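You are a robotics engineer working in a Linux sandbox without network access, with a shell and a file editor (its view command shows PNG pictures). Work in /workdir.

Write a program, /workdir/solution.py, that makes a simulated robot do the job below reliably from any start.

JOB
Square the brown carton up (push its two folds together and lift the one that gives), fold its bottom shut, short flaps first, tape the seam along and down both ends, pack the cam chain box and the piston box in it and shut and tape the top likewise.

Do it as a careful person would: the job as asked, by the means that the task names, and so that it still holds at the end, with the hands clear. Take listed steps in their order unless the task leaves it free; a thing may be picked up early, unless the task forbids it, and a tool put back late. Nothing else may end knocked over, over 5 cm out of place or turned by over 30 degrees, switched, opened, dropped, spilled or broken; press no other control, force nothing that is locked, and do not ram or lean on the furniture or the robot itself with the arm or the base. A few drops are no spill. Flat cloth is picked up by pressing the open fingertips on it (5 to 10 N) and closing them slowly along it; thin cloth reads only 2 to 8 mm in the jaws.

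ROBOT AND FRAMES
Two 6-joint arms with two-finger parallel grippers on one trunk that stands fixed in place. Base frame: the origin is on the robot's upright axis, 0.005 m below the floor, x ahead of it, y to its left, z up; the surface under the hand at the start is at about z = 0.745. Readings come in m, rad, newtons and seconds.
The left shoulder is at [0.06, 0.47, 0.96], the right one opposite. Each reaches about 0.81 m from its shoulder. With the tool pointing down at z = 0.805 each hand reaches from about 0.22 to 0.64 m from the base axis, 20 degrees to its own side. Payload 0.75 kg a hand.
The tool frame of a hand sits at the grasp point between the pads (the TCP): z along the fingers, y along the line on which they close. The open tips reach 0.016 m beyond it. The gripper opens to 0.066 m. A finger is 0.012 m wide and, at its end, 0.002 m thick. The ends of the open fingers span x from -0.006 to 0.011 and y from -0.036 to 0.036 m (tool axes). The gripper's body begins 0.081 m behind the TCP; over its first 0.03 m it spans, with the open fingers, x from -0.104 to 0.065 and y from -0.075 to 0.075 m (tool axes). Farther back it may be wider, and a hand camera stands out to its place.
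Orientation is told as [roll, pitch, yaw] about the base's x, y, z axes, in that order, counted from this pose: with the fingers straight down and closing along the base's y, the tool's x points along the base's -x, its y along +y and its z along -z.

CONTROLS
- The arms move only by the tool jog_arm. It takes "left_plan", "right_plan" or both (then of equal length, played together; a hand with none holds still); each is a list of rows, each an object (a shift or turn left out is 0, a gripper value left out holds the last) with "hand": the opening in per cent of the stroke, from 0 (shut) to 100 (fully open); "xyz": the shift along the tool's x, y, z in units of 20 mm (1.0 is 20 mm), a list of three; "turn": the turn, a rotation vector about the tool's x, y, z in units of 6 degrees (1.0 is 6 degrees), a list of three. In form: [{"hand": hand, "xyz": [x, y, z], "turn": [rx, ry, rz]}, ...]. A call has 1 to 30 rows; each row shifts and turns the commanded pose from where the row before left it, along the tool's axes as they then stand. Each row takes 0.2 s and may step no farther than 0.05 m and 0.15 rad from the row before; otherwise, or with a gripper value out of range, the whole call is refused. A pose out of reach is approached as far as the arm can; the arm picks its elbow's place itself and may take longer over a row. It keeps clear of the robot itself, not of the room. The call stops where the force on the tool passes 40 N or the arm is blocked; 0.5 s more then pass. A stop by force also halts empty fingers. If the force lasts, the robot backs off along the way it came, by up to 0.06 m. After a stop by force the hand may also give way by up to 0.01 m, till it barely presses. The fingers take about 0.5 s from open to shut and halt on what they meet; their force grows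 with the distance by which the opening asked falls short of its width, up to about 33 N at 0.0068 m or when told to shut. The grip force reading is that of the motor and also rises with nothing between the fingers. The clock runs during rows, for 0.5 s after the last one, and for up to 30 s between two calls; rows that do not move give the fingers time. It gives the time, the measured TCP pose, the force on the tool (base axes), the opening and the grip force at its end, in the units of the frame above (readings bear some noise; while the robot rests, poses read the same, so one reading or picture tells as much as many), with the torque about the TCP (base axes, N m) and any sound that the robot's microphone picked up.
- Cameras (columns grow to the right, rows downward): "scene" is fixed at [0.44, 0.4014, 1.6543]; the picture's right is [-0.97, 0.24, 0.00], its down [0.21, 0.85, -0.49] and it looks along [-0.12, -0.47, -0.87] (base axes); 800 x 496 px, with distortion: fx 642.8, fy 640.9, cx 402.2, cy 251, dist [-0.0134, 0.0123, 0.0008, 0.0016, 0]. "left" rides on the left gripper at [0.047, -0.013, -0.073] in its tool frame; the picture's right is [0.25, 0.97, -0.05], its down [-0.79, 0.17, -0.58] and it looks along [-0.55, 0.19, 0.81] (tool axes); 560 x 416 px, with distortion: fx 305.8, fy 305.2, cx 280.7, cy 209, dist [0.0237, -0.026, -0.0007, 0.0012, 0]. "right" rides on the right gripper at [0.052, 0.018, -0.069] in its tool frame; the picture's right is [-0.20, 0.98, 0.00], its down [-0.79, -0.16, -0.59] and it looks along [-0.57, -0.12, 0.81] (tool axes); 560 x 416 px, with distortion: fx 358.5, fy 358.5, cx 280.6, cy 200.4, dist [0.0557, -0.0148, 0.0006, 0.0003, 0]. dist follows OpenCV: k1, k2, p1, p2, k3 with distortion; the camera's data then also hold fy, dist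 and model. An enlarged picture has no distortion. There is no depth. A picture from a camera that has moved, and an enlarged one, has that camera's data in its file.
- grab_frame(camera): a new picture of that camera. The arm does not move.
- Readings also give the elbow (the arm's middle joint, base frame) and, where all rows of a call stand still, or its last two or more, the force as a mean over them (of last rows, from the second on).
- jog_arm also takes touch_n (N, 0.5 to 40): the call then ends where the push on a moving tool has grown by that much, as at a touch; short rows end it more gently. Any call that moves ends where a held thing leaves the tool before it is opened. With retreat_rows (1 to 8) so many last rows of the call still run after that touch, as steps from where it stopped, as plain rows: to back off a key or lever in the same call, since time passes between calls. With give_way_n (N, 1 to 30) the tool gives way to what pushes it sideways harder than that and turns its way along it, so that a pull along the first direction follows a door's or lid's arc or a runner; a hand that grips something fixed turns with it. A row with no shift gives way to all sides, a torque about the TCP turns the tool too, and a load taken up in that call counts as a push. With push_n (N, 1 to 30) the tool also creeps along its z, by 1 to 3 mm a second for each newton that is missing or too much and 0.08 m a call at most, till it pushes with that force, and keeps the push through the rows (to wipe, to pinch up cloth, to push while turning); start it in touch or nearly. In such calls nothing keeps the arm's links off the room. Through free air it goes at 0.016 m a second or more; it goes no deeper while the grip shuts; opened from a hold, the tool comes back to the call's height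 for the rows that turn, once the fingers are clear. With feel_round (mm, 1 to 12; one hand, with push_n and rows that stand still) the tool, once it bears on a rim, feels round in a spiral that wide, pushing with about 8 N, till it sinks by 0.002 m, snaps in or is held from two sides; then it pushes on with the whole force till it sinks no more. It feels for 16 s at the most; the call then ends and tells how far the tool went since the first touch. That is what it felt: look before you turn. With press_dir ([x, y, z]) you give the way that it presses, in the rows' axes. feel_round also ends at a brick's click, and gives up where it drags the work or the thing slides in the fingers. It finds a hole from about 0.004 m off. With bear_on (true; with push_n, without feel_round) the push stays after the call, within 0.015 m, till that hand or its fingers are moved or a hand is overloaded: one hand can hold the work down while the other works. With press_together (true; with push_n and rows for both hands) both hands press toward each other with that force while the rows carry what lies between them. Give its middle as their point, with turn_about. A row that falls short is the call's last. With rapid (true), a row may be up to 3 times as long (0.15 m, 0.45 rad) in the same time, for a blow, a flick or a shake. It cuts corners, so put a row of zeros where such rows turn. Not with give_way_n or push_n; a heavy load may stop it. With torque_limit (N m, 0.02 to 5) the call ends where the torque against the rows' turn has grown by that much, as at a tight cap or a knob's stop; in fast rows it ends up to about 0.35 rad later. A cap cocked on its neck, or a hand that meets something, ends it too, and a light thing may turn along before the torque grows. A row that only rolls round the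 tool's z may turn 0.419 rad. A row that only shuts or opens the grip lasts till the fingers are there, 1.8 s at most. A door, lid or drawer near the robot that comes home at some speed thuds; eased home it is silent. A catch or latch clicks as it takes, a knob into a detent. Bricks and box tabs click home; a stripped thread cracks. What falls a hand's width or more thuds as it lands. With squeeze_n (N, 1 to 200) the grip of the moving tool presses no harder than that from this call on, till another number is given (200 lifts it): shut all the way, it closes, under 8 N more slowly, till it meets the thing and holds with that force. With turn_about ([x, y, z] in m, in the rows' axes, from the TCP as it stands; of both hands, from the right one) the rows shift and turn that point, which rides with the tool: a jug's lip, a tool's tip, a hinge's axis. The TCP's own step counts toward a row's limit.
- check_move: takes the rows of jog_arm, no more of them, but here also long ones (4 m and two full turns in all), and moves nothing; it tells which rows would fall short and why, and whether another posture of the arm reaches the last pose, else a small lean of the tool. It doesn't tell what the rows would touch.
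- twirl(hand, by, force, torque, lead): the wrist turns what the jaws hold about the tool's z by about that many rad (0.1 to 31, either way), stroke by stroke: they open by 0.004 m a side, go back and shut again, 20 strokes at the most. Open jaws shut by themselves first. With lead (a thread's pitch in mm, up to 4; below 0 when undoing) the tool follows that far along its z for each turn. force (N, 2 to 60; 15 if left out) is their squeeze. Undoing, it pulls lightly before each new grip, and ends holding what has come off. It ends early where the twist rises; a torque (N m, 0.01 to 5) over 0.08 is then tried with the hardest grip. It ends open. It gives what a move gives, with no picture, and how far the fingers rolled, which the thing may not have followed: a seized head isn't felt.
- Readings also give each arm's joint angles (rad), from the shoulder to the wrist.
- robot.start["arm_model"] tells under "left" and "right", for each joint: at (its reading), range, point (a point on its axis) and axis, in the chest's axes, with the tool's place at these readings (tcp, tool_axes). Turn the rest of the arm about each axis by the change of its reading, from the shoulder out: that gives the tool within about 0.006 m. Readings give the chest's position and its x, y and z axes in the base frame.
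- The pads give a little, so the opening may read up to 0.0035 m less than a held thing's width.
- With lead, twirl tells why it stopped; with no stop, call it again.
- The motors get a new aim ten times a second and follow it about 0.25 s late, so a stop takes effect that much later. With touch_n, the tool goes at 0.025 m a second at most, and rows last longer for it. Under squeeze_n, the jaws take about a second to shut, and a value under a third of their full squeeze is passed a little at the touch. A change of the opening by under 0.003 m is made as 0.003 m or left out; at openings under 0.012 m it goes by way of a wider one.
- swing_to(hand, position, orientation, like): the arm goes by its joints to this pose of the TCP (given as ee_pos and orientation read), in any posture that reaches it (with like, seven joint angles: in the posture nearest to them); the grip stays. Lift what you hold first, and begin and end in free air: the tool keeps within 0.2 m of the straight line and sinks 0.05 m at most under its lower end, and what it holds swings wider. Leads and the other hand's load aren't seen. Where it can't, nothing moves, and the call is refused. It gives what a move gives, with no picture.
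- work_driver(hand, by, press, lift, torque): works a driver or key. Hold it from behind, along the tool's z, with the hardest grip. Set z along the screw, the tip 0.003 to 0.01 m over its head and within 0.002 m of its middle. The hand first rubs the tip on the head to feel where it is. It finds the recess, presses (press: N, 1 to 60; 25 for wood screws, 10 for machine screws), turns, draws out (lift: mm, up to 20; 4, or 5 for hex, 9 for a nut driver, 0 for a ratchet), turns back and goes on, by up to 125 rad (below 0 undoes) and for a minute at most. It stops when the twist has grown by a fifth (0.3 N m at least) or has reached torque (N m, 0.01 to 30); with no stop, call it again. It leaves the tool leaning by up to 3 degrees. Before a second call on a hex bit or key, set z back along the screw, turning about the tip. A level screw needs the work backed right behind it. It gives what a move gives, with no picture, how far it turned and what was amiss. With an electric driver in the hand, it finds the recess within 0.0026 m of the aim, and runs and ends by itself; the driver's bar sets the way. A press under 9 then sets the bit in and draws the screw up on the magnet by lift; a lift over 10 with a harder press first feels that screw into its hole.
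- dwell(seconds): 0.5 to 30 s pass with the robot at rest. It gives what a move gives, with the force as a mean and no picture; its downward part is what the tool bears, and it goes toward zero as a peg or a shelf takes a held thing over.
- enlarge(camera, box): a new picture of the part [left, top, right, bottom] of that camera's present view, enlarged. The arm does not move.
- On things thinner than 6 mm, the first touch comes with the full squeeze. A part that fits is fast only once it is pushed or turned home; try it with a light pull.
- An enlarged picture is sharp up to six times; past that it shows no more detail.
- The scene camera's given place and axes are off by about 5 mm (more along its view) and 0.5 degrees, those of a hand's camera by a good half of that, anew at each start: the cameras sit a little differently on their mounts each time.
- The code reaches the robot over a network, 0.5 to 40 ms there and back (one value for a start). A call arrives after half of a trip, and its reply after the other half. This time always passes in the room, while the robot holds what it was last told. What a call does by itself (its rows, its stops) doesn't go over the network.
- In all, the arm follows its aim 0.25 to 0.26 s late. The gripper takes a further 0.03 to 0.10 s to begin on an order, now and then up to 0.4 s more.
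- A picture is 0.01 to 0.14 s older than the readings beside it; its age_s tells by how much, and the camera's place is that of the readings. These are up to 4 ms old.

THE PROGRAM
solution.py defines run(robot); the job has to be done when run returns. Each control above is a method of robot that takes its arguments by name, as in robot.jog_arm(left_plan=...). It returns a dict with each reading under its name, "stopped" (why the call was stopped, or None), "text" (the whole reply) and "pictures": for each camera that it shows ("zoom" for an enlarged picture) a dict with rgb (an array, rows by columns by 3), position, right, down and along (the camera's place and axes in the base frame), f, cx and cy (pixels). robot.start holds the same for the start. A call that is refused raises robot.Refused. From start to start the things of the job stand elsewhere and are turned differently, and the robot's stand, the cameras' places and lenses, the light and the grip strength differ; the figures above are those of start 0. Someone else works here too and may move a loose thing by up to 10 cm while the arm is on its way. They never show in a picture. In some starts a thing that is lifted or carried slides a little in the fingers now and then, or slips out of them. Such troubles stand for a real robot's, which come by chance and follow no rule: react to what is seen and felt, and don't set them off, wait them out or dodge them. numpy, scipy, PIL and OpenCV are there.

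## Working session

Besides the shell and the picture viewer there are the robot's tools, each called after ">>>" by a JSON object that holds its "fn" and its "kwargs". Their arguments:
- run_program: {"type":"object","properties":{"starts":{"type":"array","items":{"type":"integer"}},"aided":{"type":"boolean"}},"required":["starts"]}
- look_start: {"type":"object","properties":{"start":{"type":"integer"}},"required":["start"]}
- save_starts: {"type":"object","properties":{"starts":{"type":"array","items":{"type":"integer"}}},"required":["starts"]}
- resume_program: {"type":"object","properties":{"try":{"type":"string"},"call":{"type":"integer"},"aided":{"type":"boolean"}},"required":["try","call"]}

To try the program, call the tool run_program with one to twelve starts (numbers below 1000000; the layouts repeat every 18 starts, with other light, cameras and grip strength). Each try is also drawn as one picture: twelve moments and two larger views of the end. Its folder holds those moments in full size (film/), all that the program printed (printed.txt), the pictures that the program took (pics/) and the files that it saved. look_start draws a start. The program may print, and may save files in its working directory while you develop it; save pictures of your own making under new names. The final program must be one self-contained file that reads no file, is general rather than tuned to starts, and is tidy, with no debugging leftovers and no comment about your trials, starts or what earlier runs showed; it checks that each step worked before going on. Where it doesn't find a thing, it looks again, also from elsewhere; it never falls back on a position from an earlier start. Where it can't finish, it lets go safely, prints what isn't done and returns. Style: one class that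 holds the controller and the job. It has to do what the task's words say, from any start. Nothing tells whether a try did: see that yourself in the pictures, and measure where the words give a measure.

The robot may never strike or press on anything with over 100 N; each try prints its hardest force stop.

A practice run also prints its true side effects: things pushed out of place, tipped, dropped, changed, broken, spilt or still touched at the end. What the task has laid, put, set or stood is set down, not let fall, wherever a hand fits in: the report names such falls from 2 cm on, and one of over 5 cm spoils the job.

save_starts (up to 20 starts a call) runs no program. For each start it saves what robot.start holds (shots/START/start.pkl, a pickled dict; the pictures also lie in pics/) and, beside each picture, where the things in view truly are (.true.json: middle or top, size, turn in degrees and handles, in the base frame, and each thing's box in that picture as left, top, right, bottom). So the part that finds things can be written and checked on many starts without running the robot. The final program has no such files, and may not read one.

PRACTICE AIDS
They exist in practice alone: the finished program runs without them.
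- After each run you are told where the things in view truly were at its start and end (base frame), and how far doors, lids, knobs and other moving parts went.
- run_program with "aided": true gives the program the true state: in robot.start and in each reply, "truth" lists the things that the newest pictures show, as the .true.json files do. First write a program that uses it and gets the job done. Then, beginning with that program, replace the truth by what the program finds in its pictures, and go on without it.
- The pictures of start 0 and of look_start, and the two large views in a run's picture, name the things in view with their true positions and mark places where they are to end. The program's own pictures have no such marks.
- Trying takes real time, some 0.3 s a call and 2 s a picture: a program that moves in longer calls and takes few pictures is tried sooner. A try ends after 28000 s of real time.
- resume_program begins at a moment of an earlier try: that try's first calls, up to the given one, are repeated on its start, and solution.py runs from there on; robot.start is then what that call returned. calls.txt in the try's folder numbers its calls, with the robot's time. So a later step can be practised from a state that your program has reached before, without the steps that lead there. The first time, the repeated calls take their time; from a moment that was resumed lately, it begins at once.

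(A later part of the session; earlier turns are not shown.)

```bash
cd /workdir && cat parts/20_vision.py
```

```text
    # ------------------------------------------------------------------------------ finding things
    def among_others(self, name, shape):
        """A thing's shape together with the blocks that may hide it."""
        return shape[0], shape[1] + [self.blocks[other] for other in ("deck", "carton", "leaflet", *BOXES) if other in self.blocks and other != name]

    def match(self, name, views, model, seeds, spread, reach, step, count=2):
        """Gives the values near the seeds with which the shape model(values) fits the views best, and how well."""

        def shape(values):
            return self.among_others(name, model(values))

        found = [refine(views, shape, values, spread) for values in sweep(views, shape, seeds, reach, step, count)]
        fits = [agreement(views, shape(values)) for values in found]
        return (found[np.argmax(fits)], max(fits)) if found else (None, 0)

    def carton_pose(self, middle, yaw, corner):
        if self.posture == "lying":
            return vec(*middle[:2], self.table + CARD + SHORT_WALL / 2 * np.sin(corner * DEG)), rot(Z * yaw) @ rot(X * 90 * DEG)
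        return vec(*middle[:2], self.table + MIDDLE_HEIGHT[self.posture]), rot(Z * yaw)

    def carton_model(self, values):
        """The carton's shape from x, y, its heading, the angle between its walls and those of its upper flaps."""
        return placed(carton_shape(values[3], (values[4:], self.folds[1])), self.carton_pose(values, *values[2:4]))

    def carton_state(self):
        return self.posture, self.corner, self.folds.copy()

    def carton_values(self):
        return vec(*self.middle[:2], heading(self.u), self.corner, *self.folds[0])

    def place_carton(self, middle, u, posture=None):
        """Notes where the carton is and how much room it takes."""
        self.u, self.v, self.posture = u, np.cross(Z, u), posture or self.posture
        self.middle, axes = self.carton_pose(middle, heading(u), self.corner)[0], rot(Z * heading(u))
        points = self.carton_model(self.carton_values())[0].reshape(-1, 3) @ axes
        self.blocks["carton"] = axes @ (points.max(0) + points.min(0)) / 2, axes, np.ptp(points, axis=0) / 2

    def spot_carton(self, views, wide=False):
        """Looks for the carton round where it should be, or all over the table. Gives its values and how well they fit."""
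        flat, shut = self.corner < 5, self.folds[:, 0] > 85
        seeds = [self.carton_values() + vec(0, 0, turn * DEG, shear, 0, 0, 0, 0) for turn in (range(-49, 50, 7) if wide else (-7, 0, 7))
                 for shear in ((0,) if flat or shut.any() else (-12, 0, 12))]
        spread = vec(0.006, 0.006, 0.04, 3 * (not flat), *vec(4, 6, 4, 6) * (not flat and not shut[0]))
        return self.match("carton", views, self.carton_model, seeds, spread, *((0.225, 0.015, 4) if wide else (0.11, 0.01, 3)))

    def note_carton(self, views, wide=False):
        """Notes where the views show the carton, and in which of its possible states. Gives how well that fits."""
        expected, others, results = self.carton_state(), self.doubts, []
        if self.folds[0, ::2].max() > 30 and self.posture not in self.taped:  # long flaps spring back
            others = [(*expected[:2], np.array([(fold, self.folds[0, 1], fold, self.folds[0, 3]), self.folds[1]])) for fold in (15, 50, 70, 90)]
        for self.posture, self.corner, self.folds in (expected, *others):
            results.append((*self.spot_carton(views, wide), self.posture, self.folds[1]))
        values, fit, posture, far_folds = max(results, key=lambda result: result[1])
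        self.posture, self.corner, self.folds = expected
        if fit > FOUND:
            self.corner, self.folds, self.doubts = values[3], np.array([values[4:], far_folds]), []
            self.place_carton(values, rot(Z * values[2]) @ X, posture)
        return fit

    def candidates(self, name, views, colour, height, wide):
        """Where a thing of this colour may be: round where it should be, or anywhere."""
        spots = colour_spots(views, colour, self.table + height)
        return spots[:14] if wide else spots[norm(level(spots - self.blocks[name][0])) < 0.16][:5]

    def note_gun(self, views, wide=False):
        def pose(values):  # of the gun, from the place of its roll and its heading
            rotation = rot(Z * values[2])
            return vec(*values[:2], self.table + GUN_HALF[2]) - rotation @ ROLL, rotation

        seeds = [vec(x, y, yaw * DEG) for x, y, _ in self.candidates("gun", views, "red", 0.05, wide) for yaw in range(0, 360, 10)]
        if "gun" in self.blocks:
            roll, rotation = composed(self.blocks["gun"], (ROLL, np.eye(3)))
            seeds.append(vec(*roll[:2], heading(rotation[:, 0])))
        values, fit = self.match("gun", views, lambda values: placed(gun_shape(), pose(values)), seeds, (0.005, 0.005, 0.06), 0.024, 0.008, 8)
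        if fit > FOUND:
            self.blocks["gun"] = *pose(values), GUN_HALF
        return fit

    def note_box(self, name, views, wide=False):
        size, colour = BOXES[name]

        def block(values):  # from x, y, the heading, which of its sizes is the height, and its scale
            upright = round(values[3])
            half = vec(*np.delete(size, upright), size[upright]) * values[4] / 2
            return vec(*values[:2], self.table + half[2]), rot(Z * values[2]), half

        def model(values):
            middle, rotation, half = block(values)
            return placed((CUBE * half, [(*ORIGIN, half)]), (middle, rotation))

        spots = [spot for spot in self.candidates(name, views, colour, size[2], wide) if distance([spot], self.blocks["gun"]) > 0.005]
        groups = [[vec(x, y, yaw * DEG, upright, 1) for yaw in range(0, 180, 12) for upright in range(3)] for x, y, _ in spots]
        if name in self.blocks:
            middle, rotation, half = self.blocks[name]
            groups.append([vec(*middle[:2], heading(rotation[:, 0]), (half > half[2]).sum(), 1)])
        values, fit = max((self.match(name, views, model, seeds, (0.003, 0.003, 0.08, 0, 0.015), 0.05, 0.005, 4) for seeds in groups),
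                          key=lambda result: result[1], default=(None, 0))
        fit -= 0.1  # so plain a shape fits clutter fairly well
        if fit > FOUND:
            self.blocks[name] = block(values)
        return fit

    def note_leaflet(self, views, points):
        """Finds the face of the leaflet that stands behind the carton, starting from the points seen on it."""
        high = points[(points[:, 2] > self.table + 0.1) & (abs(points[:, 1]) < 0.6)]

        def pose(values):
            rotation = rot(Z * values[2]) @ rot(Y * LEAFLET_LEAN * DEG)
            return vec(*values[:2], self.table + 0.005 + LEAFLET_HALF[2] * rotation[2, 2]), rotation

        seeds = [vec(*np.median(high, 0)[:2], yaw * DEG) for yaw in range(-48, 49, 6)]
        values, fit = self.match("leaflet", views, lambda values: placed(box_shape(LEAFLET_HALF), pose(values)), seeds,
                                 (0.008, 0.008, 0.04), 0.09, 0.015)
        if fit > FOUND:
            self.blocks["leaflet"] = *composed(pose(values), (0.019 * X, np.eye(3))), LEAFLET_HALF + 0.019 * X
            del self.blocks["background"]

    def level_table(self, views):
        """Measures the table's height and slope from the flat carton, and tilts the base frame till it is level."""
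        pose, shape = self.carton_pose(self.middle, heading(self.u), self.corner), carton_shape(self.corner, self.folds)
        change = np.zeros(6)
        for spread in (0.01, 0.003):
            change = refine(views, lambda change: placed(shape, nudged(pose, change)), change, np.repeat((spread, 2 * spread), 3))
        middle, rotation = nudged(pose, change)
        tilt = rot(np.cross(rotation[:, 1], Z))
        levelling = middle - tilt @ middle, tilt
        self.base = {hand: composed(levelling, self.base[hand]) for hand in HANDS}
        self.mount["scene"] = composed(levelling, self.mount["scene"])
        for view in views:
            view.eye, view.axes = composed(levelling, (view.eye, view.axes))
        self.table += middle[2] - pose[0][2]
        self.place_carton(middle, unit(level(rotation[:, 0])))

    def align_scene(self, view):
        """Corrects the scene camera's pose so that it shows the things where the hands' cameras do."""
        shape = joined(*map(self.shape_of, ("carton", "gun", *BOXES)), (CUBE[:0], [DECK]))
        if "leaflet" in self.blocks:
            shape = joined(shape, placed(box_shape(LEAFLET_HALF, -0.019 * X), self.blocks["leaflet"]))
        shape, middle = placed(shape, (-self.middle, np.eye(3))), (self.middle, np.eye(3))
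        change = refine([view], lambda change: placed(shape, nudged(middle, change)), np.zeros(6), np.repeat((0.005, 0.008), 3))
        seen, turn = nudged(middle, change)
        self.mount["scene"] = composed((self.middle - turn.T @ seen, turn.T), self.mount["scene"])

    def note(self, name, views, wide=False):
        """Notes where the views show a thing, and tells whether they do."""
        if name == "carton":
            return self.note_carton(views, wide) > FOUND
        return (self.note_gun(views, wide) if name == "gun" else self.note_box(name, views, wide)) > FOUND

    def views_of(self, name):
        """Views of the place where a thing should be."""
        middle, _, half = self.blocks[name]
        if name == "carton":
            eyes = {hand: middle - 0.25 * SIDE[hand] * self.u - 0.07 * self.v + 0.32 * Z for hand in HANDS}
        else:
            hand = "right" if name == "gun" else "left"
            eyes = {hand: middle + 0.08 * unit(level(SHOULDER[hand] - middle)) + (0.22 + 0.7 * half[0]) * Z}
        return [view for hand, eye in eyes.items() for view in self.look(hand, eye, middle)] + [self.snap("scene")]

    def find(self, name, hands=HANDS):
        """Looks for a thing where it should be; failing that, round that place and then all over the table."""
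        for again in (False, True, True):
            views = self.views_of(name)
            if len(views) > 1 and self.note(name, views):
                return views
            for hand in hands * again:
                self.rest(hand)
            for hand in hands * again:
                views += self.overview(hand)
                self.rest(hand)
            self.note(name, views, wide=True)
        raise RuntimeError(f"the {name} is not to be seen")

    def shape_of(self, name):
        if name == "carton":
            return self.carton_model(self.carton_values())
        return placed(gun_shape() if name == "gun" else box_shape(self.blocks[name][2]), self.blocks[name])

    def has_moved(self, name, views):
        shape = self.among_others(name, self.shape_of(name))

        def model(shift):
            return placed(shape, (vec(*shift, 0), np.eye(3)))

        here = agreement(views, model(refine(views, model, np.zeros(2), (0.001, 0.001))))
        shift, fit = self.match(name, views, model, [np.zeros(2)], (0.003, 0.003), 0.11, 0.005)
        return here < 0.6 * FOUND and exposure(views, shape) > 200 or norm(shift) > 0.008 and fit > max(here + 0.1, FOUND)

    def confirm(self, name, hands):
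        """Makes sure, with the hands about to touch it, that a thing is still where it was."""
        if self.has_moved(name, [self.snap(camera) for camera in (*hands, "scene")]):
            raise RuntimeError(f"the {name} is no longer where it was")

    def note_grip(self, views):
        """Notes how the views show the gun to lie in the jaws, and gives how well that fits."""
        tool, grip = self.pose("right"), composed(self.gun_in_hand, (GUN_GRIP, np.eye(3)))

        def in_hand(change):
            return composed(nudged(grip, change), (-GUN_GRIP, np.eye(3)))

        def shape(change):
            return self.among_others("gun", placed(gun_shape(), composed(tool, in_hand(change))))

        best, best_fit, enough = None, 0, 0.8
        if exposure(views[1:], shape(np.zeros(6))) < 650:  # the hand's own camera can hardly tell a small swerve
            best = refine(views, shape, np.zeros(6), (0.002, 0.001, 0.002, 0.03, 0.012, 0.04))
            best_fit, enough = agreement(views, shape(best)), 0.65
        spread = vec(0.004, 0.002, 0.003, 0.06, 0.06, 0.06)
        for swerve, pry in sorted(itertools.product((0, -10, 10, -20, 20), (0, -10, 10)), key=norm):
            if best_fit > enough:
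                break
            change = refine(views, shape, vec(0, 0, 0, 0, swerve * DEG, pry * DEG), spread)
            change = refine(views, shape, change, spread / 2)
            fit = agreement(views, shape(change))
            if fit > best_fit + 0.02:
                best, best_fit = change, fit
        if best_fit > FOUND:
            self.gun_in_hand = in_hand(best)
        return best_fit

    def find_grip(self):
        """Looks at the gun in the hand, where it may turn and slide."""
        if self.opening("right") < 0.01:
            raise RuntimeError("the gun has slipped out of the hand")
        own = self.snap("right")  # sees the handle from close by, and right between the fingers
        own.near, own.clear = 0.15, cv2.erode(own.filled // 255, np.ones((7, 7)), borderValue=0)
        self.note_grip([own, self.snap("left"), self.close_up(composed(self.pose("right"), self.gun_in_hand)[0], 0.19)])

    def tape_shows(self, views):
        """For places along the seam and down both ends: how much more orange or shiny than the card beside them they are."""
        places = [(along, 0) for along in np.linspace(-0.11, 0.11, 12)] + [(end, down) for end in (-HALF_LENGTH, HALF_LENGTH) for down in (0.012, 0.031)]
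        contrasts = []
        for along, down in places:
            out = np.sign(along) * self.u if down else Z
            points = self.middle + along * self.u + (HALF_HEIGHT - down) * Z + np.outer((-0.006, 0.006, -0.045, 0.045), self.v)
            seen = []
            for view in views:
                pixels = project(view, points)[0]
                if unit(view.eye - points[0]) @ out > 0.25 and lookup(view.clear, pixels).all():
                    colours = np.log(lookup(cv2.blur(view.rgb, (3, 3)), pixels) + 12.0)
                    red, _, blue = (colours[:2] - colours[2:].mean(0)).T
                    seen.append((red + abs(blue)).min())
            contrasts.append(max(seen, default=np.nan))
        return vec(*contrasts)

    def map_table(self, views):
        """Notes the points to the left of the carton at which the views show anything but bare table."""
        grid = np.stack(np.meshgrid(np.arange(0.15, 0.75, 0.01), np.arange(0, 0.75, 0.01), [self.table], indexing="ij"), -1)[:, :, 0]
        loose = [(middle, axes, half + 0.015) for middle, axes, half in (self.blocks[name] for name in ("carton", *BOXES))]
        bare = seen = 0
        for view in views:
            pixels = project(view, grid)[0]
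            covered, clear = hidden(view.eye, grid.reshape(-1, 3), loose).reshape(grid.shape[:2]), lookup(view.clear, pixels) > 0
            colour = np.log(lookup(cv2.blur(view.rgb, (5, 5)), pixels) + 12.0) @ np.array([[1, 0, 0], [-1, 1, 0.4], [0, -1, 0]])
            sample = colour[clear & ~covered & (norm(level(grid) - vec(0.45, 0.15, 0)) < 0.15)]
            if len(sample) > 100:
                bare, seen = bare + (clear & (covered | (norm(colour - np.median(sample, 0)) < 0.17))), seen + clear
        self.taken = grid[cv2.medianBlur(np.uint8(bare <= 0.4 * seen), 3) > 0]

    def survey(self):
        """Looks over the table in many postures, keeping well above all on it. Calibrates and finds the things."""
        self.blocks = {"deck": DECK, "table": (vec(0.6, 0, 0.75), np.eye(3), vec(0.5, 1.2, 0.1)),
                       "background": (vec(0.82, -0.2, 0.85), np.eye(3), vec(0.29, 0.45, 0.18))}
        above, aslant, scenes = [], [], [self.snap("scene")]
        self.anchor()
        self.rest("right")
        for hand in HANDS:
            above += self.overview(hand)
            for *eye, roll, wrist in SURVEY[hand]:
                aslant += self.look(hand, vec(*eye), vec(0.66, -0.15, 0.84), (roll - 15, roll, roll + 15), wrist)
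            scenes.append(self.snap("scene"))
            self.rest(hand)
        scenes.append(self.snap("scene"))
        bench = np.array(list(itertools.product(np.linspace(0.35, 0.8, 10), np.linspace(-0.5, 0.3, 17), [0.8])))
        above.append(max(scenes, key=lambda view: lookup(view.clear, project(view, bench)[0]).sum()))
        self.take_stock(above, aslant)
        self.anchor()

    def take_stock(self, above, aslant):
        points = self.calibrate(above + aslant)
        self.table = 0.74
        self.place_carton(vec(0.42, -0.22, 0), -Y, "lying")
        rough = self.spot_carton(above, wide=True)[0]
        self.place_carton(rough, rot(Z * rough[2]) @ X)
        self.level_table(above + aslant)
        for name in ("carton", "gun", *BOXES):
            if not self.note(name, above, wide=name != "carton"):
                raise RuntimeError(f"the {name} is not to be seen")
        self.note_leaflet(aslant, points)
        self.map_table(above)
        self.align_scene(above[-1])
        self.blocks["table"] = vec(0.6, 0, self.table - 0.05), np.eye(3), vec(0.5, 1.2, 0.05)
        self.blocks["left clutter"] = vec(0.7, 0.8, self.table), np.eye(3), vec(0.4, 0.4, 0.1)
        self.blocks["right clutter"] = vec(0.7, -1.05, self.table), np.eye(3), vec(0.4, 0.4, 0.08)
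        self.gun_home = self.blocks["gun"]
        for share in np.linspace(1, 0, 12):  # the carton is kept as far from the deck as the leaflet allows
            self.bench_x = np.interp(share, (0, 1), BENCH_X)
            outermost = (1 - share) * OUTERMOST[0] + share * OUTERMOST[1]
            points = np.vstack(np.linspace(0.5 * outermost, outermost, 8)) + vec(self.bench_x, 0, self.table)
            if distance(points, self.blocks.get("leaflet") or self.blocks["background"]) > 0.02:
                break
```

```bash
cd /workdir && cat parts/10_motion.py
```

```text
class CartonPacker:
    """The controller of both arms, their cameras, and the job."""

    def __init__(self, robot):
        self.robot = robot
        self.reply = robot.start
        self.sounds = ""
        self.offset = {hand: np.zeros(6) for hand in HANDS}  # true joint angles less their readings
        self.base = dict(DRAWN_BASE)  # the true poses of the shoulders
        self.goal = {hand: self.joints(hand) for hand in HANDS}  # where the joints are meant to be
        self.trend = {hand: np.zeros(6) for hand in HANDS}  # which way each joint last went
        self.command = {hand: self.read_pose(hand) for hand in HANDS}
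        self.load = {hand: (0, np.zeros(3)) for hand in HANDS}  # mass held and its place in the tool's axes
        self.held = {hand: np.zeros((0, 4)) for hand in HANDS}  # balls that cover what is held
        self.carried = {}  # for a hand that holds a thing: its name, where it was and the way that it was taken
        self.blocks = {"deck": DECK}  # what the arms keep clear of
        self.random = np.random.default_rng(0)
        self.table = self.taken = None  # its height, and points on it where nothing can be set down
        self.packed, self.taped = set(), set()
        self.bench_x = None  # how far ahead of the robot the carton is worked on
        self.middle = self.u = self.v = self.posture = None  # the carton
        self.corner = 2  # the angle between its walls, in degrees
        self.folds = np.zeros((2, 4))  # how far its flaps are folded: first the end that faces up or the robot
        self.doubts = []  # other states (posture, corner, folds) that a step may have left it in
        self.gun_home = self.gun_in_hand = None
        self.miss = np.zeros(3)  # how far the roller lands from where it is aimed
        self.mount = {}  # each camera's pose on what carries it
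        for camera, picture in robot.start["pictures"].items():
            position, rotation = self.read_pose(camera) if camera in HANDS else ORIGIN
            self.mount[camera] = (picture["position"] - position) @ rotation, rotation.T @ frame(vec(*picture["along"]), picture["right"])

    # ------------------------------------------------------------------------------ readings
    def listen(self, reply):
        self.sounds += " ".join(line for line in reply["text"].splitlines() if "heard" in line)
        return reply

    def take_reply(self, reply):
        self.reply = self.listen(reply)

    def read_pose(self, hand):
        rotation = Rotation.from_euler("xyz", self.reply[hand + "_orientation"]).as_matrix() @ TOOL_DOWN
        return np.array(self.reply[hand + "_ee_pos"]), rotation

    def joints(self, hand):
        """The true joint angles; their rounded readings are refined by the finer reading of the pose."""
        q = np.delete(self.reply[hand + "_joint angles"], 2) * JOINT_SIGN[hand]
        read, model, slope = self.read_pose(hand), forward(DRAWN_BASE[hand], q), jacobian(DRAWN_BASE[hand], q)
        error = np.r_[read[0] - model[0], rotvec(read[1] @ model[1].T)]
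        return q + np.linalg.solve(slope.T @ slope + 1e-3 * np.eye(6), slope.T @ error) + self.offset[hand]

    def pose(self, hand):
        return forward(self.base[hand], self.joints(hand))

    def aim(self, hand):
        return forward(self.base[hand], self.goal[hand])

    def tip(self, hand):
        position, rotation = self.pose(hand)
        return position + rotation @ FINGERTIP

    def lag(self, hand):
        """How far the hand is held off its aim."""
        return self.pose(hand)[0] - self.aim(hand)[0]

    def force(self, hand):
        return norm(self.reply[hand + "_wrist_force"])

    def opening(self, hand):
        return self.reply[hand + "_opening"]

    # ------------------------------------------------------------------------------ motion
    def order(self, hand, q):
        """The joint angles to ask for so that the arm comes to rest at q in spite of friction and weight."""
        self.trend[hand] = np.clip(self.trend[hand] + (q - self.goal[hand]) / 0.001, -1, 1)
        self.goal[hand] = q
        mass, place = self.load[hand]
        weight = -9.81 * mass * Z
        own = weight_torque(self.base[hand], q)
        carried = jacobian(self.base[hand], q).T @ np.r_[weight, np.cross(forward(self.base[hand], q)[1] @ place, weight)]
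        friction = JOINT_FRICTION + LOAD_FRICTION * abs(own + carried) / JOINT_STIFFNESS
        return q - self.offset[hand] + friction * self.trend[hand] - JOINT_SAG * own - carried / JOINT_STIFFNESS

    def swing(self, hand, q):
        """Goes to q by the joints. This also fixes the commanded pose that later rows count from."""
        before = self.goal[hand]
        asked = self.order(hand, q)
        position, rotation = forward(DRAWN_BASE[hand], asked)
        try:
            reply = self.robot.swing_to(
                hand=hand, position=position.tolist(), like=np.insert(asked * JOINT_SIGN[hand], 2, 0).tolist(),
                orientation=Rotation.from_matrix(rotation @ TOOL_DOWN).as_euler("xyz").tolist())
        except self.robot.Refused:
            self.goal[hand] = before
            return False
        self.command[hand] = position, rotation
        self.take_reply(reply)
        return not reply["stopped"]

    def anchor(self, hands=HANDS):
        """Makes the place where the hands are their aim."""
        for hand in hands:
            self.goal[hand], self.trend[hand] = self.joints(hand), np.zeros(6)
            self.command[hand] = self.read_pose(hand)
            self.swing(hand, self.goal[hand])

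    def play(self, paths, grip=None):
        """Runs the hands together along equally long lists of joint angles."""
        rows = {hand: [] for hand in paths}
        for stage in zip(*paths.values()):
            targets = {hand: forward(DRAWN_BASE[hand], self.order(hand, q)) for hand, q in zip(paths, stage)}
            count = max(steps_between(self.command[hand], targets[hand], 0.048, 0.145) for hand in paths)
            for hand in paths:
                for position, rotation in between(self.command[hand], targets[hand], count):
                    last, axes = self.command[hand]
                    rows[hand].append({"xyz": (axes.T @ (position - last) / 0.02).tolist(),
                                       "turn": (rotvec(axes.T @ rotation) / (6 * DEG)).tolist()})
                    self.command[hand] = position, rotation
        if grip is not None:
            for plan in rows.values():
                plan[0]["hand"] = grip
        short = set()
        for first in range(0, max(map(len, rows.values())), 30):
            self.take_reply(self.robot.jog_arm(**{hand + "_plan": rows[hand][first:first + 30] for hand in paths}))
            reason = self.reply["stopped"]
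            if reason:
                self.anchor()
                raise RuntimeError(f"a move was stopped ({reason})")
            short |= {hand for hand in paths if f"{hand} hand out of reach" in self.reply["text"]}
        for hand in sorted(short):  # later rows would count from where these fell short
            self.swing(hand, self.goal[hand])

    def postures(self, hand, pose):
        """The sets of joint angles within the joints' ranges that give this pose."""
        low, high = JOINT_LOW + self.offset[hand] + 0.02, JOINT_HIGH + self.offset[hand] - 0.02
        return [q for q in inverse(self.base[hand], pose) if (q > low).all() and (q < high).all()]

    def follow(self, hand, q, poses):
        """The joint angles that lead from q through closely spaced poses, or None if there are none."""
        path = []
        for pose in poses:
            near = [option for option in self.postures(hand, pose) if abs(option - q).max() < 0.8]
            if not near:
                return None
            q = near[0]
            path.append(q)
        return path

    def entries(self, hand, way):
        """The postures at the first of these poses from which the hand can go on through all of them."""
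        poses = [pose for a, b in zip(way, way[1:]) for pose in between(a, b, steps_between(a, b, 0.02, 0.1))]
        return [q for q in self.postures(hand, way[0]) if self.follow(hand, q, poses) is not None]

    def best_way(self, hand, ways):
        """The first of these ways that the hand can go without stretching its arm, else the one that stretches it least.

        The joints' friction makes a stretched arm trip its force stop. Gives None if the hand can go none.
        """
        def stretch(way):
            return max(EASY_REACH, *(norm(position - WRIST_TO_TCP * rotation[:, 2] - SHOULDER[hand]) for position, rotation in way))

        return next((way for way in sorted(ways, key=stretch) if self.entries(hand, way)), None)

    def move(self, ways, step=0.02, turn=0.1, grip=None):
        """Moves one hand or both along straight lines through equally long lists of poses."""
        poses = {hand: [self.aim(hand)] for hand in ways}
        for stage in zip(*ways.values()):
            count = max(steps_between(poses[hand][-1], pose, step, turn) for hand, pose in zip(ways, stage))
            for hand, pose in zip(ways, stage):
                poses[hand] += between(poses[hand][-1], pose, count)
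        paths = {hand: self.follow(hand, self.goal[hand], poses[hand][1:]) for hand in ways}
        if any(path is None for path in paths.values()):
            raise RuntimeError("a move leads out of reach")
        self.play(paths, grip)

    def move_to(self, hand, *poses, **how):
        self.move({hand: poses}, **how)

    def move_by(self, hand, shift, **how):
        self.move_to(hand, shifted(self.aim(hand), shift), **how)

    def press_down(self, hands, lag, most=0.034):
        """Lowers the hands till each presses firmly or is held so far above its aim by what it rests on."""
        firm = {hand: min(self.reply[hand + "_wrist_force"][2] + 7, 18) for hand in hands}
        for _ in range(int(most / 0.002)):
            free = [hand for hand in hands if self.lag(hand)[2] < lag and self.reply[hand + "_wrist_force"][2] < firm[hand]]
            if not free:
                return
            self.move({hand: [shifted(self.aim(hand), -0.002 * Z)] for hand in free})
        raise RuntimeError("there is nothing under the fingers")

    def ease_down(self, hand, pose):
        """Lowers the hand bit by bit, and stops if it lands on anything too soon."""
        for step in between(self.aim(hand), pose, steps_between(self.aim(hand), pose, 0.012, 0.1)):
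            self.move_to(hand, step)
            if self.lag(hand)[2] > 0.008:
                raise RuntimeError(f"the {hand} hand has landed on something")

    def grip(self, hand, percent, squeeze=200):
        self.take_reply(self.robot.jog_arm(**{hand + "_plan": [{"hand": percent}] + [{}] * 5}, squeeze_n=squeeze))

    def dwell(self, seconds):
        self.take_reply(self.robot.dwell(seconds=seconds))

    # ------------------------------------------------------------------------------ paths through free air
    def arm_balls(self, hand, q):
        """Balls that cover what is held, the gripper and, in the last seven, the forearm."""
        (position, rotation), points, _ = chain(self.base[hand], q)
        tool = np.vstack([self.held[hand], gripper_balls(self.opening(hand))])
        forearm = points[2] + np.outer(np.linspace(0, 0.85, 7), points[3] - points[2])
        return np.vstack([np.c_[position + tool[:, :3] @ rotation.T, tool[:, 3]], np.c_[forearm, np.full(7, 0.04)]])

    def clearances(self, hand, q, other_arm):
        """The arm's distance from each block, from the other arm and from its own column and forearm."""
        balls = self.arm_balls(hand, q)
        tool = balls[:-7]
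        gaps = [block_distance(balls, block).min() for block in self.blocks.values()]
        for mine, theirs in ((balls, other_arm), (tool[:-2], balls[-7:-1])):
            gaps.append((norm(mine[:, None, :3] - theirs[:, :3]) - mine[:, None, 3] - theirs[:, 3]).min())
        gaps.append((norm(level(tool[:, :3] - SHOULDER[hand])) - tool[:, 3]).min() - 0.07)
        return np.array(gaps)

    def plan(self, hand, end, margin=0.025):
        """Joint angles between which straight moves lead to the end without touching anything, or None."""
        start, other_arm = self.goal[hand], self.arm_balls(OTHER[hand], self.goal[OTHER[hand]])
        ends = [(q, self.clearances(hand, q, other_arm)) for q in (start, end)]

        def free(q):  # near an end that is itself close to something, less than the margin will do
            needed = np.min([gaps - 0.004 + 0.03 * abs(q - near).max() for near, gaps in ends], axis=0)
            return (self.clearances(hand, q, other_arm) >= np.minimum(needed, margin)).all()

        def linked(a, b):
            shares = self.random.permutation(np.linspace(0, 1, int(abs(b - a).max() / 0.05) + 2))
            return all(free(a + (b - a) * share) for share in shares)

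        def raised(q, spread):
            q = q - vec(0, 0.3, 0.1, 0, 0, 0) * self.random.uniform(0, 2) + self.random.normal(0, spread, 6)
            return np.clip(q, JOINT_LOW + vec(0.2, 0.2, 0.5, 0.2, 0.2, 0.2), JOINT_HIGH - 0.2)

        if linked(start, end):
            return [end]
        for spread in np.linspace(0.05, 0.8, 400):
            a, b = raised(start, spread), raised(end, spread)
            if free(a) and free(b) and linked(start, a) and linked(b, end) and linked(a, b):
                return [a, end] if linked(a, end) else [b, end] if linked(start, b) else [a, b, end]
        return None

    def travel(self, hand, way, grip=None, wrist=0):
        """Goes through free air to the first pose of a way; wrist, if given, is the sign of the wrist's bend."""
        options = [q for q in self.entries(hand, way) if q[4] * wrist >= 0]
        options.sort(key=lambda q: abs(q - self.goal[hand]).sum() + 0.3 * abs(q[3:]).sum())
        corners = next(filter(None, (self.plan(hand, q) for q in options)), None)
        if corners is None:
            raise RuntimeError(f"the {hand} hand has no way to {way[0][0].round(2)}")
        path = [self.goal[hand]]
        for corner in corners:
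            for q in np.linspace(path[-1], corner, int(abs(corner - path[-1]).max()) + 2)[1:]:
                if q[4] * path[-1][4] < 0 or min(abs(q[4]), abs(path[-1][4])) < 0.2:  # rows can't cross a straight wrist
                    self.play({hand: path[1:]})
                    self.swing(hand, q)
                    path = [self.goal[hand]]
                change = abs(q - path[-1])
                path += list(np.linspace(path[-1], q, int(np.ceil(max(change[:3].sum() / 0.09, change[3:].sum() / 0.13))) + 1)[1:])
        self.play({hand: path[1:]})
        if norm(self.lag(hand)) > 0.006 or abs(self.joints(hand) - self.goal[hand]).max() > 0.04:
            self.swing(hand, self.goal[hand])
        if abs(self.joints(hand) - self.goal[hand]).max() > 0.06:
            self.anchor([hand])
            raise RuntimeError(f"the {hand} hand did not get where it should")
        if grip is not None:
            self.grip(hand, grip)
```

```bash
cd /workdir && cat parts/00_head.py; cat dev.py
```

```text
"""Squares up a flat carton, shuts and tapes its bottom, packs two boxes and shuts and tapes its top.

Lengths are in metres. A pose is a pair (position, rotation matrix) in the base frame. The carton's
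level axes are u (along its seam, toward the robot's right) and v (across it, away from the robot).
A step that fails raises RuntimeError.
"""
import functools
import itertools
from types import SimpleNamespace

import cv2
import numpy as np
from scipy import sparse
from scipy.spatial.transform import Rotation

X, Y, Z = np.eye(3)
DEG = np.pi / 180
ORIGIN = np.zeros(3), np.eye(3)

# The robot
HANDS = ("left", "right")
SIDE = {"left": 1, "right": -1}
OTHER = {"left": "right", "right": "left"}
SHOULDER = {hand: np.array([0.06, 0.47 * SIDE[hand], 0.96]) for hand in HANDS}
DRAWN_BASE = {hand: (SHOULDER[hand], np.eye(3)) for hand in HANDS}  # as the readings have it
JOINT_SIGN = {"left": np.array([-1, 1, 1, -1, 1, -1]), "right": np.ones(6)}
JOINT_LOW = np.array([-3.054, -1.815, 0.035, -3.054, -1.8326, -3.054])
JOINT_HIGH = np.array([3.054, 1.2217, 3.1067, 3.054, 2.199, 3.054])
UPPER_ARM = np.array([0.0595, 0, 0.3])
FOREARM = 0.3
WRIST_TO_TCP = 0.1997
EASY_REACH = 0.55  # from the shoulder to the wrist
JOINT_FRICTION = np.array([3.6, 10.8, 5.9, 3.5, 4.8, 5]) * 1e-3  # rad by which an unloaded joint stops short
LOAD_FRICTION = 0.2  # the share of its load that a joint loses to friction
JOINT_SAG = np.array([0, 3.5, 1.95, 9.7, 5.7, 8.6]) * 1e-3  # rad per N m of the arm's own weight
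JOINT_STIFFNESS = np.array([123, 135, 200, 30, 68, 25])  # N m per rad
TOOL_DOWN = np.diag([-1.0, 1, -1])
FINGERTIP = np.array([0.003, 0, 0.016])
FINGER_CORNERS = np.array([(-5, -1, 18), (10, -1, 18), (-5, 4, 18), (10, 4, 18),
                           (-31, -2, -56), (29, -2, -56), (-31, 20, -56), (29, 20, -56)]) * 1e-3
DECK = (np.array([0, 0, 0.81]), np.eye(3), np.array([0.185, 0.6, 0.025]))

# What the self-calibration expects: the spread of the joints' offsets, of their play, of the arms' bases and the cameras' mounts
OFFSET_SPREAD = np.array([15, 12, 8, 50, 15, 30]) * 1e-3
PLAY_SPREAD = np.array([1, 1, 1.5, 3, 2, 3]) * 1e-3
BASE_SPREAD = np.repeat((0.0015, 0.004), 3)
MOUNT_SPREAD = {"left": (0.003, 0.005), "right": (0.003, 0.005), "scene": (0.01, 0.01)}
SURVEY = {  # a camera's place, its roll in degrees and the sign of the wrist's bend: postures that tell the offsets apart
    "left": [(0.4, 0.1, 1.05, -90, 1), (0.2, 0.1, 0.95, 180, 1), (0.4, 0, 1.15, 90, 1), (0.2, 0.4, 1.05, 90, 1),
             (0.3, 0.3, 1.05, 90, 1), (0.3, 0.3, 1.05, -90, -1), (0.3, 0.3, 1.3, -90, -1)],
    "right": [(0.2, 0.1, 1.05, -90, 1), (0.4, -0.3, 1.15, 180, 1), (0.4, -0.4, 1.05, 180, 1), (0.2, -0.6, 0.95, 180, 1),
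              (0.4, -0.4, 1.15, 0, 1), (0.2, 0.1, 1.05, -90, -1), (0.4, -0.4, 1.15, 0, -1)]}

TRIES = 4  # of each stage of the job
FOUND = 0.5  # the share of a thing's outline that must lie on edges in the pictures

# The carton, measured from the middle of its walls
HALF_LENGTH, HALF_WIDTH, HALF_HEIGHT = 0.1235, 0.0885, 0.0535
LONG_WALL, SHORT_WALL, FLAP = 0.24, 0.17, 0.086
CARD, FLAP_REACH = 0.0035, 0.137
HINGES = 0.0505, 0.047  # of the long flaps and of the short ones
BENCH_X = 0.34, 0.395  # how far ahead of the robot it is shut, at least and at most
OUTERMOST = np.array([  # for each of the two: how far the carton and the hands reach out from there, and how high
    [(156, -422, 151), (190, -350, 120), (212, -300, 78), (145, -270, 0), (145, 0, 0), (145, 190, 0), (193, 193, 137)],
    [(188, -409, 93), (287, -367, 187), (231, -279, 50), (145, -270, 0), (145, 0, 0), (145, 190, 0), (193, 193, 137)]]) * 1e-3
MIDDLE_HEIGHT = {"lying": HALF_WIDTH, "bottom up": FLAP_REACH, "top up": HALF_HEIGHT}

# The tape gun, in its own axes: x from the handle to the nose, z up from the plate that it lies on
GUN_HALF = np.array([0.1535, 0.0625, 0.029])
GUN_GRIP = np.array([-0.048, -0.0175, -0.003])
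GUN_TOE = np.array([0.146, -0.058, -0.029])
GUN_IN_TOOL = np.diag([1.0, -1, -1])
ROLL = np.array([0.0365, 0.009, 0])
ROLLER = np.array([0.1412, -0.0505, 0])
ROLL_RADIUS, HUB_RADIUS, ROLLER_RADIUS, TAPE_HALF = 0.054, 0.0377, 0.012, 0.024
HANDLE, HANDLE_HALF = np.array([-0.088, -0.0175, -0.001]), np.array([0.0655, 0.011, 0.017])

# The other things: the boxes' sizes and colours, and the half sizes of the leaflet's face and how far it leans back
BOXES = {"cam chain box": (np.array([0.106, 0.05, 0.027]), "red"), "piston box": (np.array([0.072, 0.052, 0.05]), "blue")}
LEAFLET_HALF, LEAFLET_LEAN = np.array([0.001, 0.21, 0.15]), 30


# ---------------------------------------------------------------------------------- geometry
def vec(*values):
    return np.array(values, float)


def norm(a):
    return np.linalg.norm(a, axis=-1)


def unit(a):
    return a / np.linalg.norm(a, axis=-1, keepdims=True)


def rot(vector):
    """The rotation matrix of a rotation vector."""
    return cv2.Rodrigues(np.asarray(vector, float))[0]


def rotvec(matrix):
    return Rotation.from_matrix(matrix).as_rotvec()


def wrap(angle):
    return (angle + np.pi) % (2 * np.pi) - np.pi


def level(a):
    return a * vec(1, 1, 0)


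def heading(a):
    return np.arctan2(a[1], a[0])


def toward(a, b, degrees):
    """The direction a, turned by so many degrees toward the direction b at right angles to it."""
    return a * np.cos(degrees * DEG) + b * np.sin(degrees * DEG)


def frame(z, x):
    """The rotation with this z axis whose x axis is nearest to x."""
    z = unit(z)
    y = unit(np.cross(z, x))
    return np.column_stack([np.cross(y, z), y, z])


def tip_at(point, rotation):
    """The tool pose that has the fingertips at this point."""
    return point - rotation @ FINGERTIP, rotation


def composed(outer, inner):
    """A pose that is given in the axes of another, in the axes in which that one is given."""
    return outer[0] + outer[1] @ inner[0], outer[1] @ inner[1]


def nudged(pose, change):
    """The pose after a shift along its own axes and a turn about them, given as six numbers."""
    return composed(pose, (change[:3], rot(change[3:6])))


def shifted(pose, shift):
    return pose[0] + shift, pose[1]


def between(a, b, count):
    """So many evenly spaced poses after a, the last one being b."""
    turn = rotvec(b[1] @ a[1].T)
    return [(a[0] + (b[0] - a[0]) * t, rot(turn * t) @ a[1]) for t in np.arange(1, count + 1) / count]


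def steps_between(a, b, step, turn):
    return int(max(norm(b[0] - a[0]) / step, norm(rotvec(b[1] @ a[1].T)) / turn) - 1e-6) + 1


def block_distance(balls, block):
    """How far each ball (x, y, z, radius) is from a block (middle, rotation, half sizes)."""
    middle, rotation, half = block
    out = abs((balls[:, :3] - middle) @ rotation) - half
    return norm(np.maximum(out, 0)) + np.minimum(out.max(1), 0) - balls[:, 3]


def distance(points, block):
    """How far the nearest of the points is from a block."""
    return block_distance(np.c_[points, np.zeros(len(points))], block).min()


# ---------------------------------------------------------------------------------- arm model
def chain(base, q):
    """The tool's pose, and a point and the axis of every joint, for an arm whose shoulder has the pose base."""
    shoulder, turn = base[0], base[1] @ rot(Z * q[0])
    upper = turn @ rot(Y * q[1])
    elbow = shoulder + upper @ UPPER_ARM
    fore = upper @ rot(Y * q[2])
    wrist = elbow + FOREARM * fore[:, 2]
    rolled = fore @ rot(Z * q[3])
    tool = rolled @ rot(Y * q[4]) @ rot(Z * q[5])
    points = np.array([shoulder, shoulder, elbow, wrist, wrist, wrist])
    axes = np.array([turn[:, 2], turn[:, 1], turn[:, 1], fore[:, 2], rolled[:, 1], tool[:, 2]])
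    return (wrist + WRIST_TO_TCP * tool[:, 2], tool), points, axes


def forward(base, q):
    return chain(base, q)[0]


def jacobian(base, q):
    (tcp, _), points, axes = chain(base, q)
    return np.hstack([np.cross(axes, tcp - points), axes]).T


def inverse(base, pose):
    """The joint angles that give this pose with the elbow up: one set for each way of the wrist."""
    wrist = (pose[0] - WRIST_TO_TCP * pose[1][:, 2] - base[0]) @ base[1]
    upper, crook = norm(UPPER_ARM), np.arctan2(UPPER_ARM[0], UPPER_ARM[2])
    cosine = (wrist @ wrist - upper ** 2 - FOREARM ** 2) / (2 * upper * FOREARM)
    if abs(cosine) > 0.99:
        return []
    bend = np.arccos(cosine)
    q1, q3 = heading(wrist), bend + crook
    q2 = np.arctan2(norm(wrist[:2]), wrist[2]) - np.arctan2(FOREARM * np.sin(bend), upper + FOREARM * cosine) - crook
    rest = (base[1] @ rot(Z * q1) @ rot(Y * (q2 + q3))).T @ pose[1]
    q4, q5, q6 = heading(rest[:, 2]), np.arccos(np.clip(rest[2, 2], -1, 1)), np.arctan2(rest[2, 1], -rest[2, 0])
    return [vec(q1, q2, q3, q4, q5, q6), vec(q1, q2, q3, wrap(q4 + np.pi), -q5, wrap(q6 + np.pi))]


def weight_torque(base, q):
    """The torque that the arm's own weight puts on each joint."""
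    (_, tool), points, axes = chain(base, q)
    shoulder, elbow, wrist = points[1:4]
    masses = vec(0, 0.8, 0.32, 0.41, 0.115, 0.6)
    places = np.array([shoulder, shoulder + 0.69 * (elbow - shoulder), elbow + 0.35 * (wrist - elbow),
                       elbow + 0.84 * (wrist - elbow), wrist + 0.047 * tool[:, 2], wrist + tool @ vec(-0.025, 0, 0.11)])
    moments = np.array([masses[j:] @ (places[j:] - points[j]) for j in range(6)])
    return (axes * np.cross(moments, -9.81 * Z)).sum(1)


def pressing(base, pose, force, point=FINGERTIP):
    """The aim with which the soft arm, held at this pose, presses with this force at a point of the tool."""
    give = np.zeros(6)
    for q in inverse(base, pose)[:1]:
        slope = jacobian(base, q)
        give = slope @ (slope.T @ np.r_[force, np.cross(pose[1] @ point, force)] / JOINT_STIFFNESS)
    return pose[0] + give[:3], rot(give[3:]) @ pose[1]


def gripper_balls(opening):
    """Balls (x, y, z, radius) in the tool's axes that cover the gripper and its cameras."""
    finger = [(-0.001, 0.001, 0.014, 0.002), (0.007, 0.001, 0.014, 0.002), (-0.003, 0.002, 0.003, 0.005),
              (0.007, 0.002, 0.003, 0.005), (-0.007, 0.004, -0.012, 0.007), (0.008, 0.004, -0.012, 0.007),
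              (-0.013, 0.006, -0.03, 0.009), (0.011, 0.006, -0.03, 0.009), (-0.019, 0.009, -0.052, 0.012),
              (0.017, 0.009, -0.052, 0.012), (0, 0.009, -0.07, 0.02)]
    balls = [(x, side * (opening / 2 + y), z, r) for side in (-1, 1) for x, y, z, r in finger]
    balls += [(x, y, -0.096, 0.016) for x in (-0.008, 0.008) for y in np.linspace(-0.062, 0.062, 7)]
    balls += [(-0.02, 0, -0.108, 0.031), (-0.094, 0, -0.112, 0.031), (-0.06, 0, -0.125, 0.016),
              (0.05, -0.012, -0.071, 0.016), (0.05, 0.012, -0.071, 0.016), (0, 0, -0.15, 0.032), (0, 0, -0.2, 0.04)]
    return np.array(balls)


"""Dev subclass: truth, logs, resume."""
import sys,os,glob,pickle,traceback,copy,time,re
from final import *
import final
np.set_printoptions(precision=4,suppress=True,linewidth=200)
A=vec; D=DEG
fm=lambda v,n=0:'('+' '.join(f'{x:.{n}f}' for x in v).replace('-0 ','0 ')+')'
def loadall(f):
    f=open(f,'rb'); o=[]
    while True:
        try: o.append(pickle.load(f))
        except EOFError: return o
def true_carton(TT):
    L,Rr=TT['brown carton left wall'],TT['brown carton right wall']; l,r=A(*L['centre']),A(*Rr['centre'])
    return (l+r)/2,unit(r-l),-unit(A(*L['axis'])),min(L['time'],Rr['time'])
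def tblock(t): return A(*t['centre']),rot(Z*t['yaw']*D),A(*t['size'])/2
def stack(): return [f.name for f in traceback.extract_stack()]
LOCAL=('robot','reply','DRY','n','stop','verbose','giveup','fails','skip')
class Spy:
    def __init__(s,robot,c): s._r,s._c=robot,c; s.start,s.Refused=robot.start,robot.Refused
    def __getattr__(s,n):
        def f(**k): r=getattr(s._r,n)(**k); s._c.jot(r); return r
        return f
class Stop(Exception): pass
class Dev(CartonPacker):
    stage=0; sub=(); skip=(); gauge=np.zeros(3); prev={}; inmove=False; snd=''; verbose=(); stop=None; giveup=3; fails=0; line=''
    def __init__(s,robot,**opt):
        sys.stdout=open('log.txt','w',buffering=1); s.DRY='dry' in os.getcwd(); s.start=int(os.getcwd().split('start')[-1]); s.TT={}; s.n=0; s.low={}
        if s.DRY: robot.c=s
        if robot.start['time_s']==0: s.pics0=robot.start['pictures']; super().__init__(Spy(robot,s)); s.jot(robot.start)
        elif s.DRY: super().__init__(robot); s.__dict__.update(robot.state); s.skip=s.sub
        else:
            for d in sorted(glob.glob(f'/workdir/runs/*start{s.start}/marks.pkl'))[::-1]:
                m=[t for t in loadall(d) if abs(robot.start['time_s']-t['reply']['time_s'])<3 and max(abs(A(*robot.start[h+'_ee_pos'])-t['reply'][h+'_ee_pos']).max() for h in HANDS)<.006]
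                if m: break
            else: raise KeyError('no state')
            sp=Spy(robot,s); sp.start=dict(robot.start,pictures=pickle.load(open(d.replace('marks','start'),'rb'))); super().__init__(sp); s.__dict__.update(m[-1]); s.skip=s.sub; print('from',d.split('/')[-2])
        s.__dict__.pop('pics0',0); pickle.dump(s.robot.start['pictures'],open('start.pkl','wb')); s.__dict__.update(opt)
    def jot(s,r):
        for t in r.get('truth',[]): s.TT[t['name']]=dict(t,time=r.get('time_s',s.reply['time_s']))
    def listen(s,r): s.snd+=''.join(l for l in r['text'].splitlines() if 'heard' in l); return super().listen(r)
    def take_reply(s,r):
        super().take_reply(r)
        if s.DRY: s.sounds+='rip snap'
        for h,why,m,a in re.findall(r'(left|right) hand out of reach.*?\(row \d+: (.*?); short by ([\d.]+) m and ([\d.]+)',r['text']):
            f=[f for f in traceback.extract_stack() if 'final' in f.filename and f.name[:4] not in('move','play','take','trav','<lam')][-1]; s.line+=f' SHORT:{h[0]}:{f.name}{f.lineno}:{why.split()[-1]}:{float(m)*1e3:.0f}:{float(a):.2f}'
    def T(s,name): return next((t for n,t in s.TT.items() if n.endswith(name)),None)
    def dump(s): return dict({k:copy.deepcopy(v) for k,v in s.__dict__.items() if k not in LOCAL},reply={a:b for a,b in s.reply.items() if a not in('pictures','truth')})
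    def heard(s): o=s.snd.replace('heard:','').replace(' ','').replace('rip','r').replace(',',''); s.snd=''; return o
    def mark(s,tag):
        s.dwell(.5); low=' '.join(f'{k}:{v*1e3:.0f}' for k,v in s.low.items() if v<.006); s.low={}
        pickle.dump(s.dump(),open('marks.pkl','ab'))
        print('MARK',tag,f"@{s.reply['time_s']}@",s.change(),s.line,s.heard(),low and 'LOW '+low); s.line=''
        if tag==s.stop: raise Stop
    def state(s):
        if s.DRY or 'brown carton right wall' not in s.TT or 'brown carton left wall' not in s.TT: return ''
        g=lambda n:(lambda t:f"{t['now']:.0f}" if t else '-')(s.TT.get('brown carton '+n))
        return f"w{g('left wall')} "+' '.join(k[0]+'['+' '.join(g(f'{n} {k} flap') for n in ('left','right','front','back'))+']' for k in ('bottom','top'))
    def change(s):
        a=re.findall(r'w\S+|.\[.*?\]',s.state().replace('-0 ','0 ').replace('-0]','0]')); o=[x for x in a if x not in getattr(s,'was',[])]; s.was=a; return ' '.join(o)
    def show(s,tag='',hands=HANDS):
        if not s.DRY: print(' ',tag,' '.join(h[0]+fm(s.lag(h)@np.c_[s.u,s.v,Z]*1e3)+fm(s.reply[h+'_wrist_force'])+'N' for h in hands),s.change(),s.heard())
    def play(s,paths,grip=None):
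        for st in zip(*paths.values()) if s.DRY else ():
            q=dict(s.goal,**dict(zip(paths,st)))
            for h in paths:
                dq=q[h]-s.prev.get(h,q[h]); s.prev[h]=q[h]; (tcp,R),pts,ax=chain(s.base[h],q[h]); G=weight_torque(s.base[h],q[h])+jacobian(s.base[h],q[h]).T@A(0,0,-9.81*s.load[h][0],0,0,0)
                tau=np.clip(dq/.001,-1,1)*(A(.4,1.3,1.25,.1,.3,.1)+.19*abs(G))*(1-.22*np.sign(dq*G)); k=f'{h[0]}.F'+'tm'[s.inmove]
                if dq[2]<0 or q[h][2]>1.3: s.low[k]=min(s.low.get(k,9),(40-norm(np.linalg.solve(np.hstack([np.cross(ax,pts[3]-pts),ax])[:3,:3],tau[:3])))/1e3)
                for k,g in zip([*s.blocks,'arm','fore','column'],s.clearances(h,q[h],s.arm_balls(OTHER[h],q[OTHER[h]]))):
                    if k not in ('carton','table','left clutter') and not(k in('gun',*BOXES) and {'take_gun','put_gun_back','pick_box','park_box'}&set(stack())): k=h[0]+'.'+k.split()[0]; s.low[k]=min(s.low.get(k,9),g)
        super().play(paths,grip)
    def move(s,ways,**kw):
        s.inmove=True
        try: super().move(ways,**kw)
        finally: s.inmove=False
        if set(s.verbose)&set(stack()):
            f=[f for f in traceback.extract_stack() if not f.name.startswith('move')][-1]; s.show(f'{f.lineno}'+(s.gun_state() if s.load['right'][0] and not s.DRY else ''),tuple(ways))
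    def travel(s,h,way,**kw):
        if s.DRY and not s.entries(h,way):
            for p in way[::1+len(way)//8]: sys.stderr.write(f"{fm(p[0]*1e3)} {norm(p[0]-.2*p[1][:,2]-SHOULDER[h]):.3f} {' '.join(fm(q[3:]/D) for q in inverse(s.base[h],p))}\n")
        super().travel(h,way,**kw)
    def pic(s,v,name):
        if not s.DRY: cv2.imwrite(f'v{s.n:02d}_{name}.png',v.rgb[...,::-1]); s.n+=1
    def view_from(s,cam,picture):
        v=super().view_from(cam,picture)
        if not s.DRY and picture is not s.robot.start['pictures']['scene']:
            pickle.dump((dict(vars(v),**{k:cv2.imencode('.png',getattr(v,k),(16,1))[1] for k in ('rgb','filled','clear')}),s.dump(),stack()[-12:]),open('views.pkl','ab'))
        return v
    def true_pose(s,name):
        if name!='carton': t=s.T(name); return t and (A(*t['centre']),t['yaw']*D)
        if 'brown carton right wall' in s.TT and 'brown carton left wall' in s.TT: m,u,_,_=true_carton(s.TT); return m,heading(u)
    def err(s,name):
        t=s.true_pose(name); m,a=(s.middle,heading(s.u)) if name=='carton' else (s.blocks[name][0],heading(s.blocks[name][1][:,0]))
        return fm([*(m-t[0]-s.gauge)*1e3,wrap(2*(a-t[1]))/2/D]) if t else ''
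    def match(s,name,*a,**k):
        r=super().match(name,*a,**k); s.line+=f' {name[:3]}{r[1]*100:.0f}'; return r
    def note(s,name,*a,**k):
        ok=super().note(name,*a,**k)
        if ok: s.line+=s.err(name)+(fm([s.corner,*s.folds[0]]) if name=='carton' and s.corner>5 else '')
        return ok
    def take_stock(s,*a):
        t=time.process_time(); super().take_stock(*a); s.line+=f' x{s.bench_x*1e3:.0f} z{s.table*1e3:.0f} {time.process_time()-t:.0f}s'
        if s.true_pose('carton'): s.gauge=s.middle-s.true_pose('carton')[0]
    def note_grip(s,V):
        f=super().note_grip(V); H=s.gun_in_hand; s.line+=f' {f*100:.0f}'+s.gun_state()+s.heard()
        if s.T('gun'):
            T=s.true_grasp(); e=H[0]+H[1]@ROLLER-T[0]-T[1]@ROLLER
            if abs(e).max()>.007: s.line+='E'+fm(e*1e3)
        return f
    def tape_shows(s,V): r=super().tape_shows(V); s.line+=' tape'+fm(r*100); return r
    def attempt(s,action,*a,**kw):
        def f():
            try: action(*a,**kw)
            except (RuntimeError,s.robot.Refused) as e:
                if 'withdraw' in stack() and 'reach' in str(e): raise
                if s.DRY: raise Exception(e) from e
                print('FAIL',[f'{f.name}:{f.lineno}' for f in traceback.extract_tb(e.__traceback__) if 'final' in f.filename and f.name[:4] not in('move','<lam')],s.line,end=' '); s.line=''; s.middle is None or s.show(); s.fails+=1
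                s.pic(s.snap('scene'),'fail')
                if s.fails>=s.giveup: print(e); s.pic(s.snap('left'),'l'); s.pic(s.snap('right'),'r'); raise Stop
                raise
        return super().attempt(f)
    def stages(s):
        def wrapped(i,action,tag):
            def f(): s.stage=i; s.sub=s.skip; action(); s.sub=s.skip=(); s.mark(tag)
            return f
        return [[(w,d,wrapped(i,a,NAMES[i] if a==S[-1][2] else w.split()[0])) for w,d,a in S] for i,S in enumerate(super().stages())][s.stage:]
    def run(s):
        try: super().run(); s.mark('end')
        except Stop: pass
    def true_grasp(s):
        G=s.T('gun'); p,R=s.pose('right'); g=(A(*G['centre'])+s.gauge-p)@R; d=(A(*G['centre'])-G['handles'][0])@R; z=unit(np.cross(d,-Y)); x=rot(z*-np.arctan2(.0175,.094))@unit(d)
        return g,np.column_stack([x,np.cross(z,x),z])
    def gun_state(s):
        G=s.T('gun')
        if not G: return ''
        p,R=s.pose('right'); c,Rg=composed((p,R),s.true_grasp()); m,u,t,_=true_carton(s.TT); u=unit(level(u)); r=c+Rg@ROLLER-m-s.gauge; dd=(A(*G['centre'])-G['handles'][0])@R
        d,w=np.arctan2(-dd[1],np.hypot(dd[0],dd[2]))/D-10.5,np.arctan2(dd[2],dd[0])/D
        return fm(A(r@u,r@np.cross(Z,u),r[2]-HALF_HEIGHT)*1e3)+(f'd{d:.0f}s{w:.0f}' if max(abs(d),abs(w))>5 else '')
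NAMES='survey square up1 short1 tape1 side up2 packC packP short2 tape2'.split()
def substep(n):
    def f(s,*a):
        if n in s.skip: s.skip=tuple(x for x in s.skip if x!=n); return
        getattr(CartonPacker,n)(s,*a)
        if 'clear_hands' not in stack(): s.sub+=(n,); s.mark(n)
    setattr(Dev,n,f)
for n in ('open_folds','fold_long_flaps','take_gun','tape_seam','put_gun_back'): substep(n)
class Dry(Dev):
    """kinematics only"""
    def press_down(s,*a,**k): pass
    def find_grip(s): pass
    def confirm(s,*a): pass
    def note(s,*a,**k): return True
    def is_packed(s,n): s.views_of('carton'); s.flip=not getattr(s,'flip',0); return not s.flip
    def tape_shows(s,V): return np.ones(1)
    def look(s,h,*a):
        r=super().look(h,*a)
        if not r: s.low['nolook.'+h[0]]=0
        return r
    def view_from(s,*a): return None
    def close_up(s,*a): return None
    def opening(s,h): return {'pick_box':.051,'take_gun':.022}.get(sys._getframe(1).f_code.co_name) or (h in s.carried and (.022 if h=='right' else .051)) or super().opening(h)
def start(robot,cls=Dev,**opt): return (Dry if 'dry' in os.getcwd() else cls)(robot,**opt)
```

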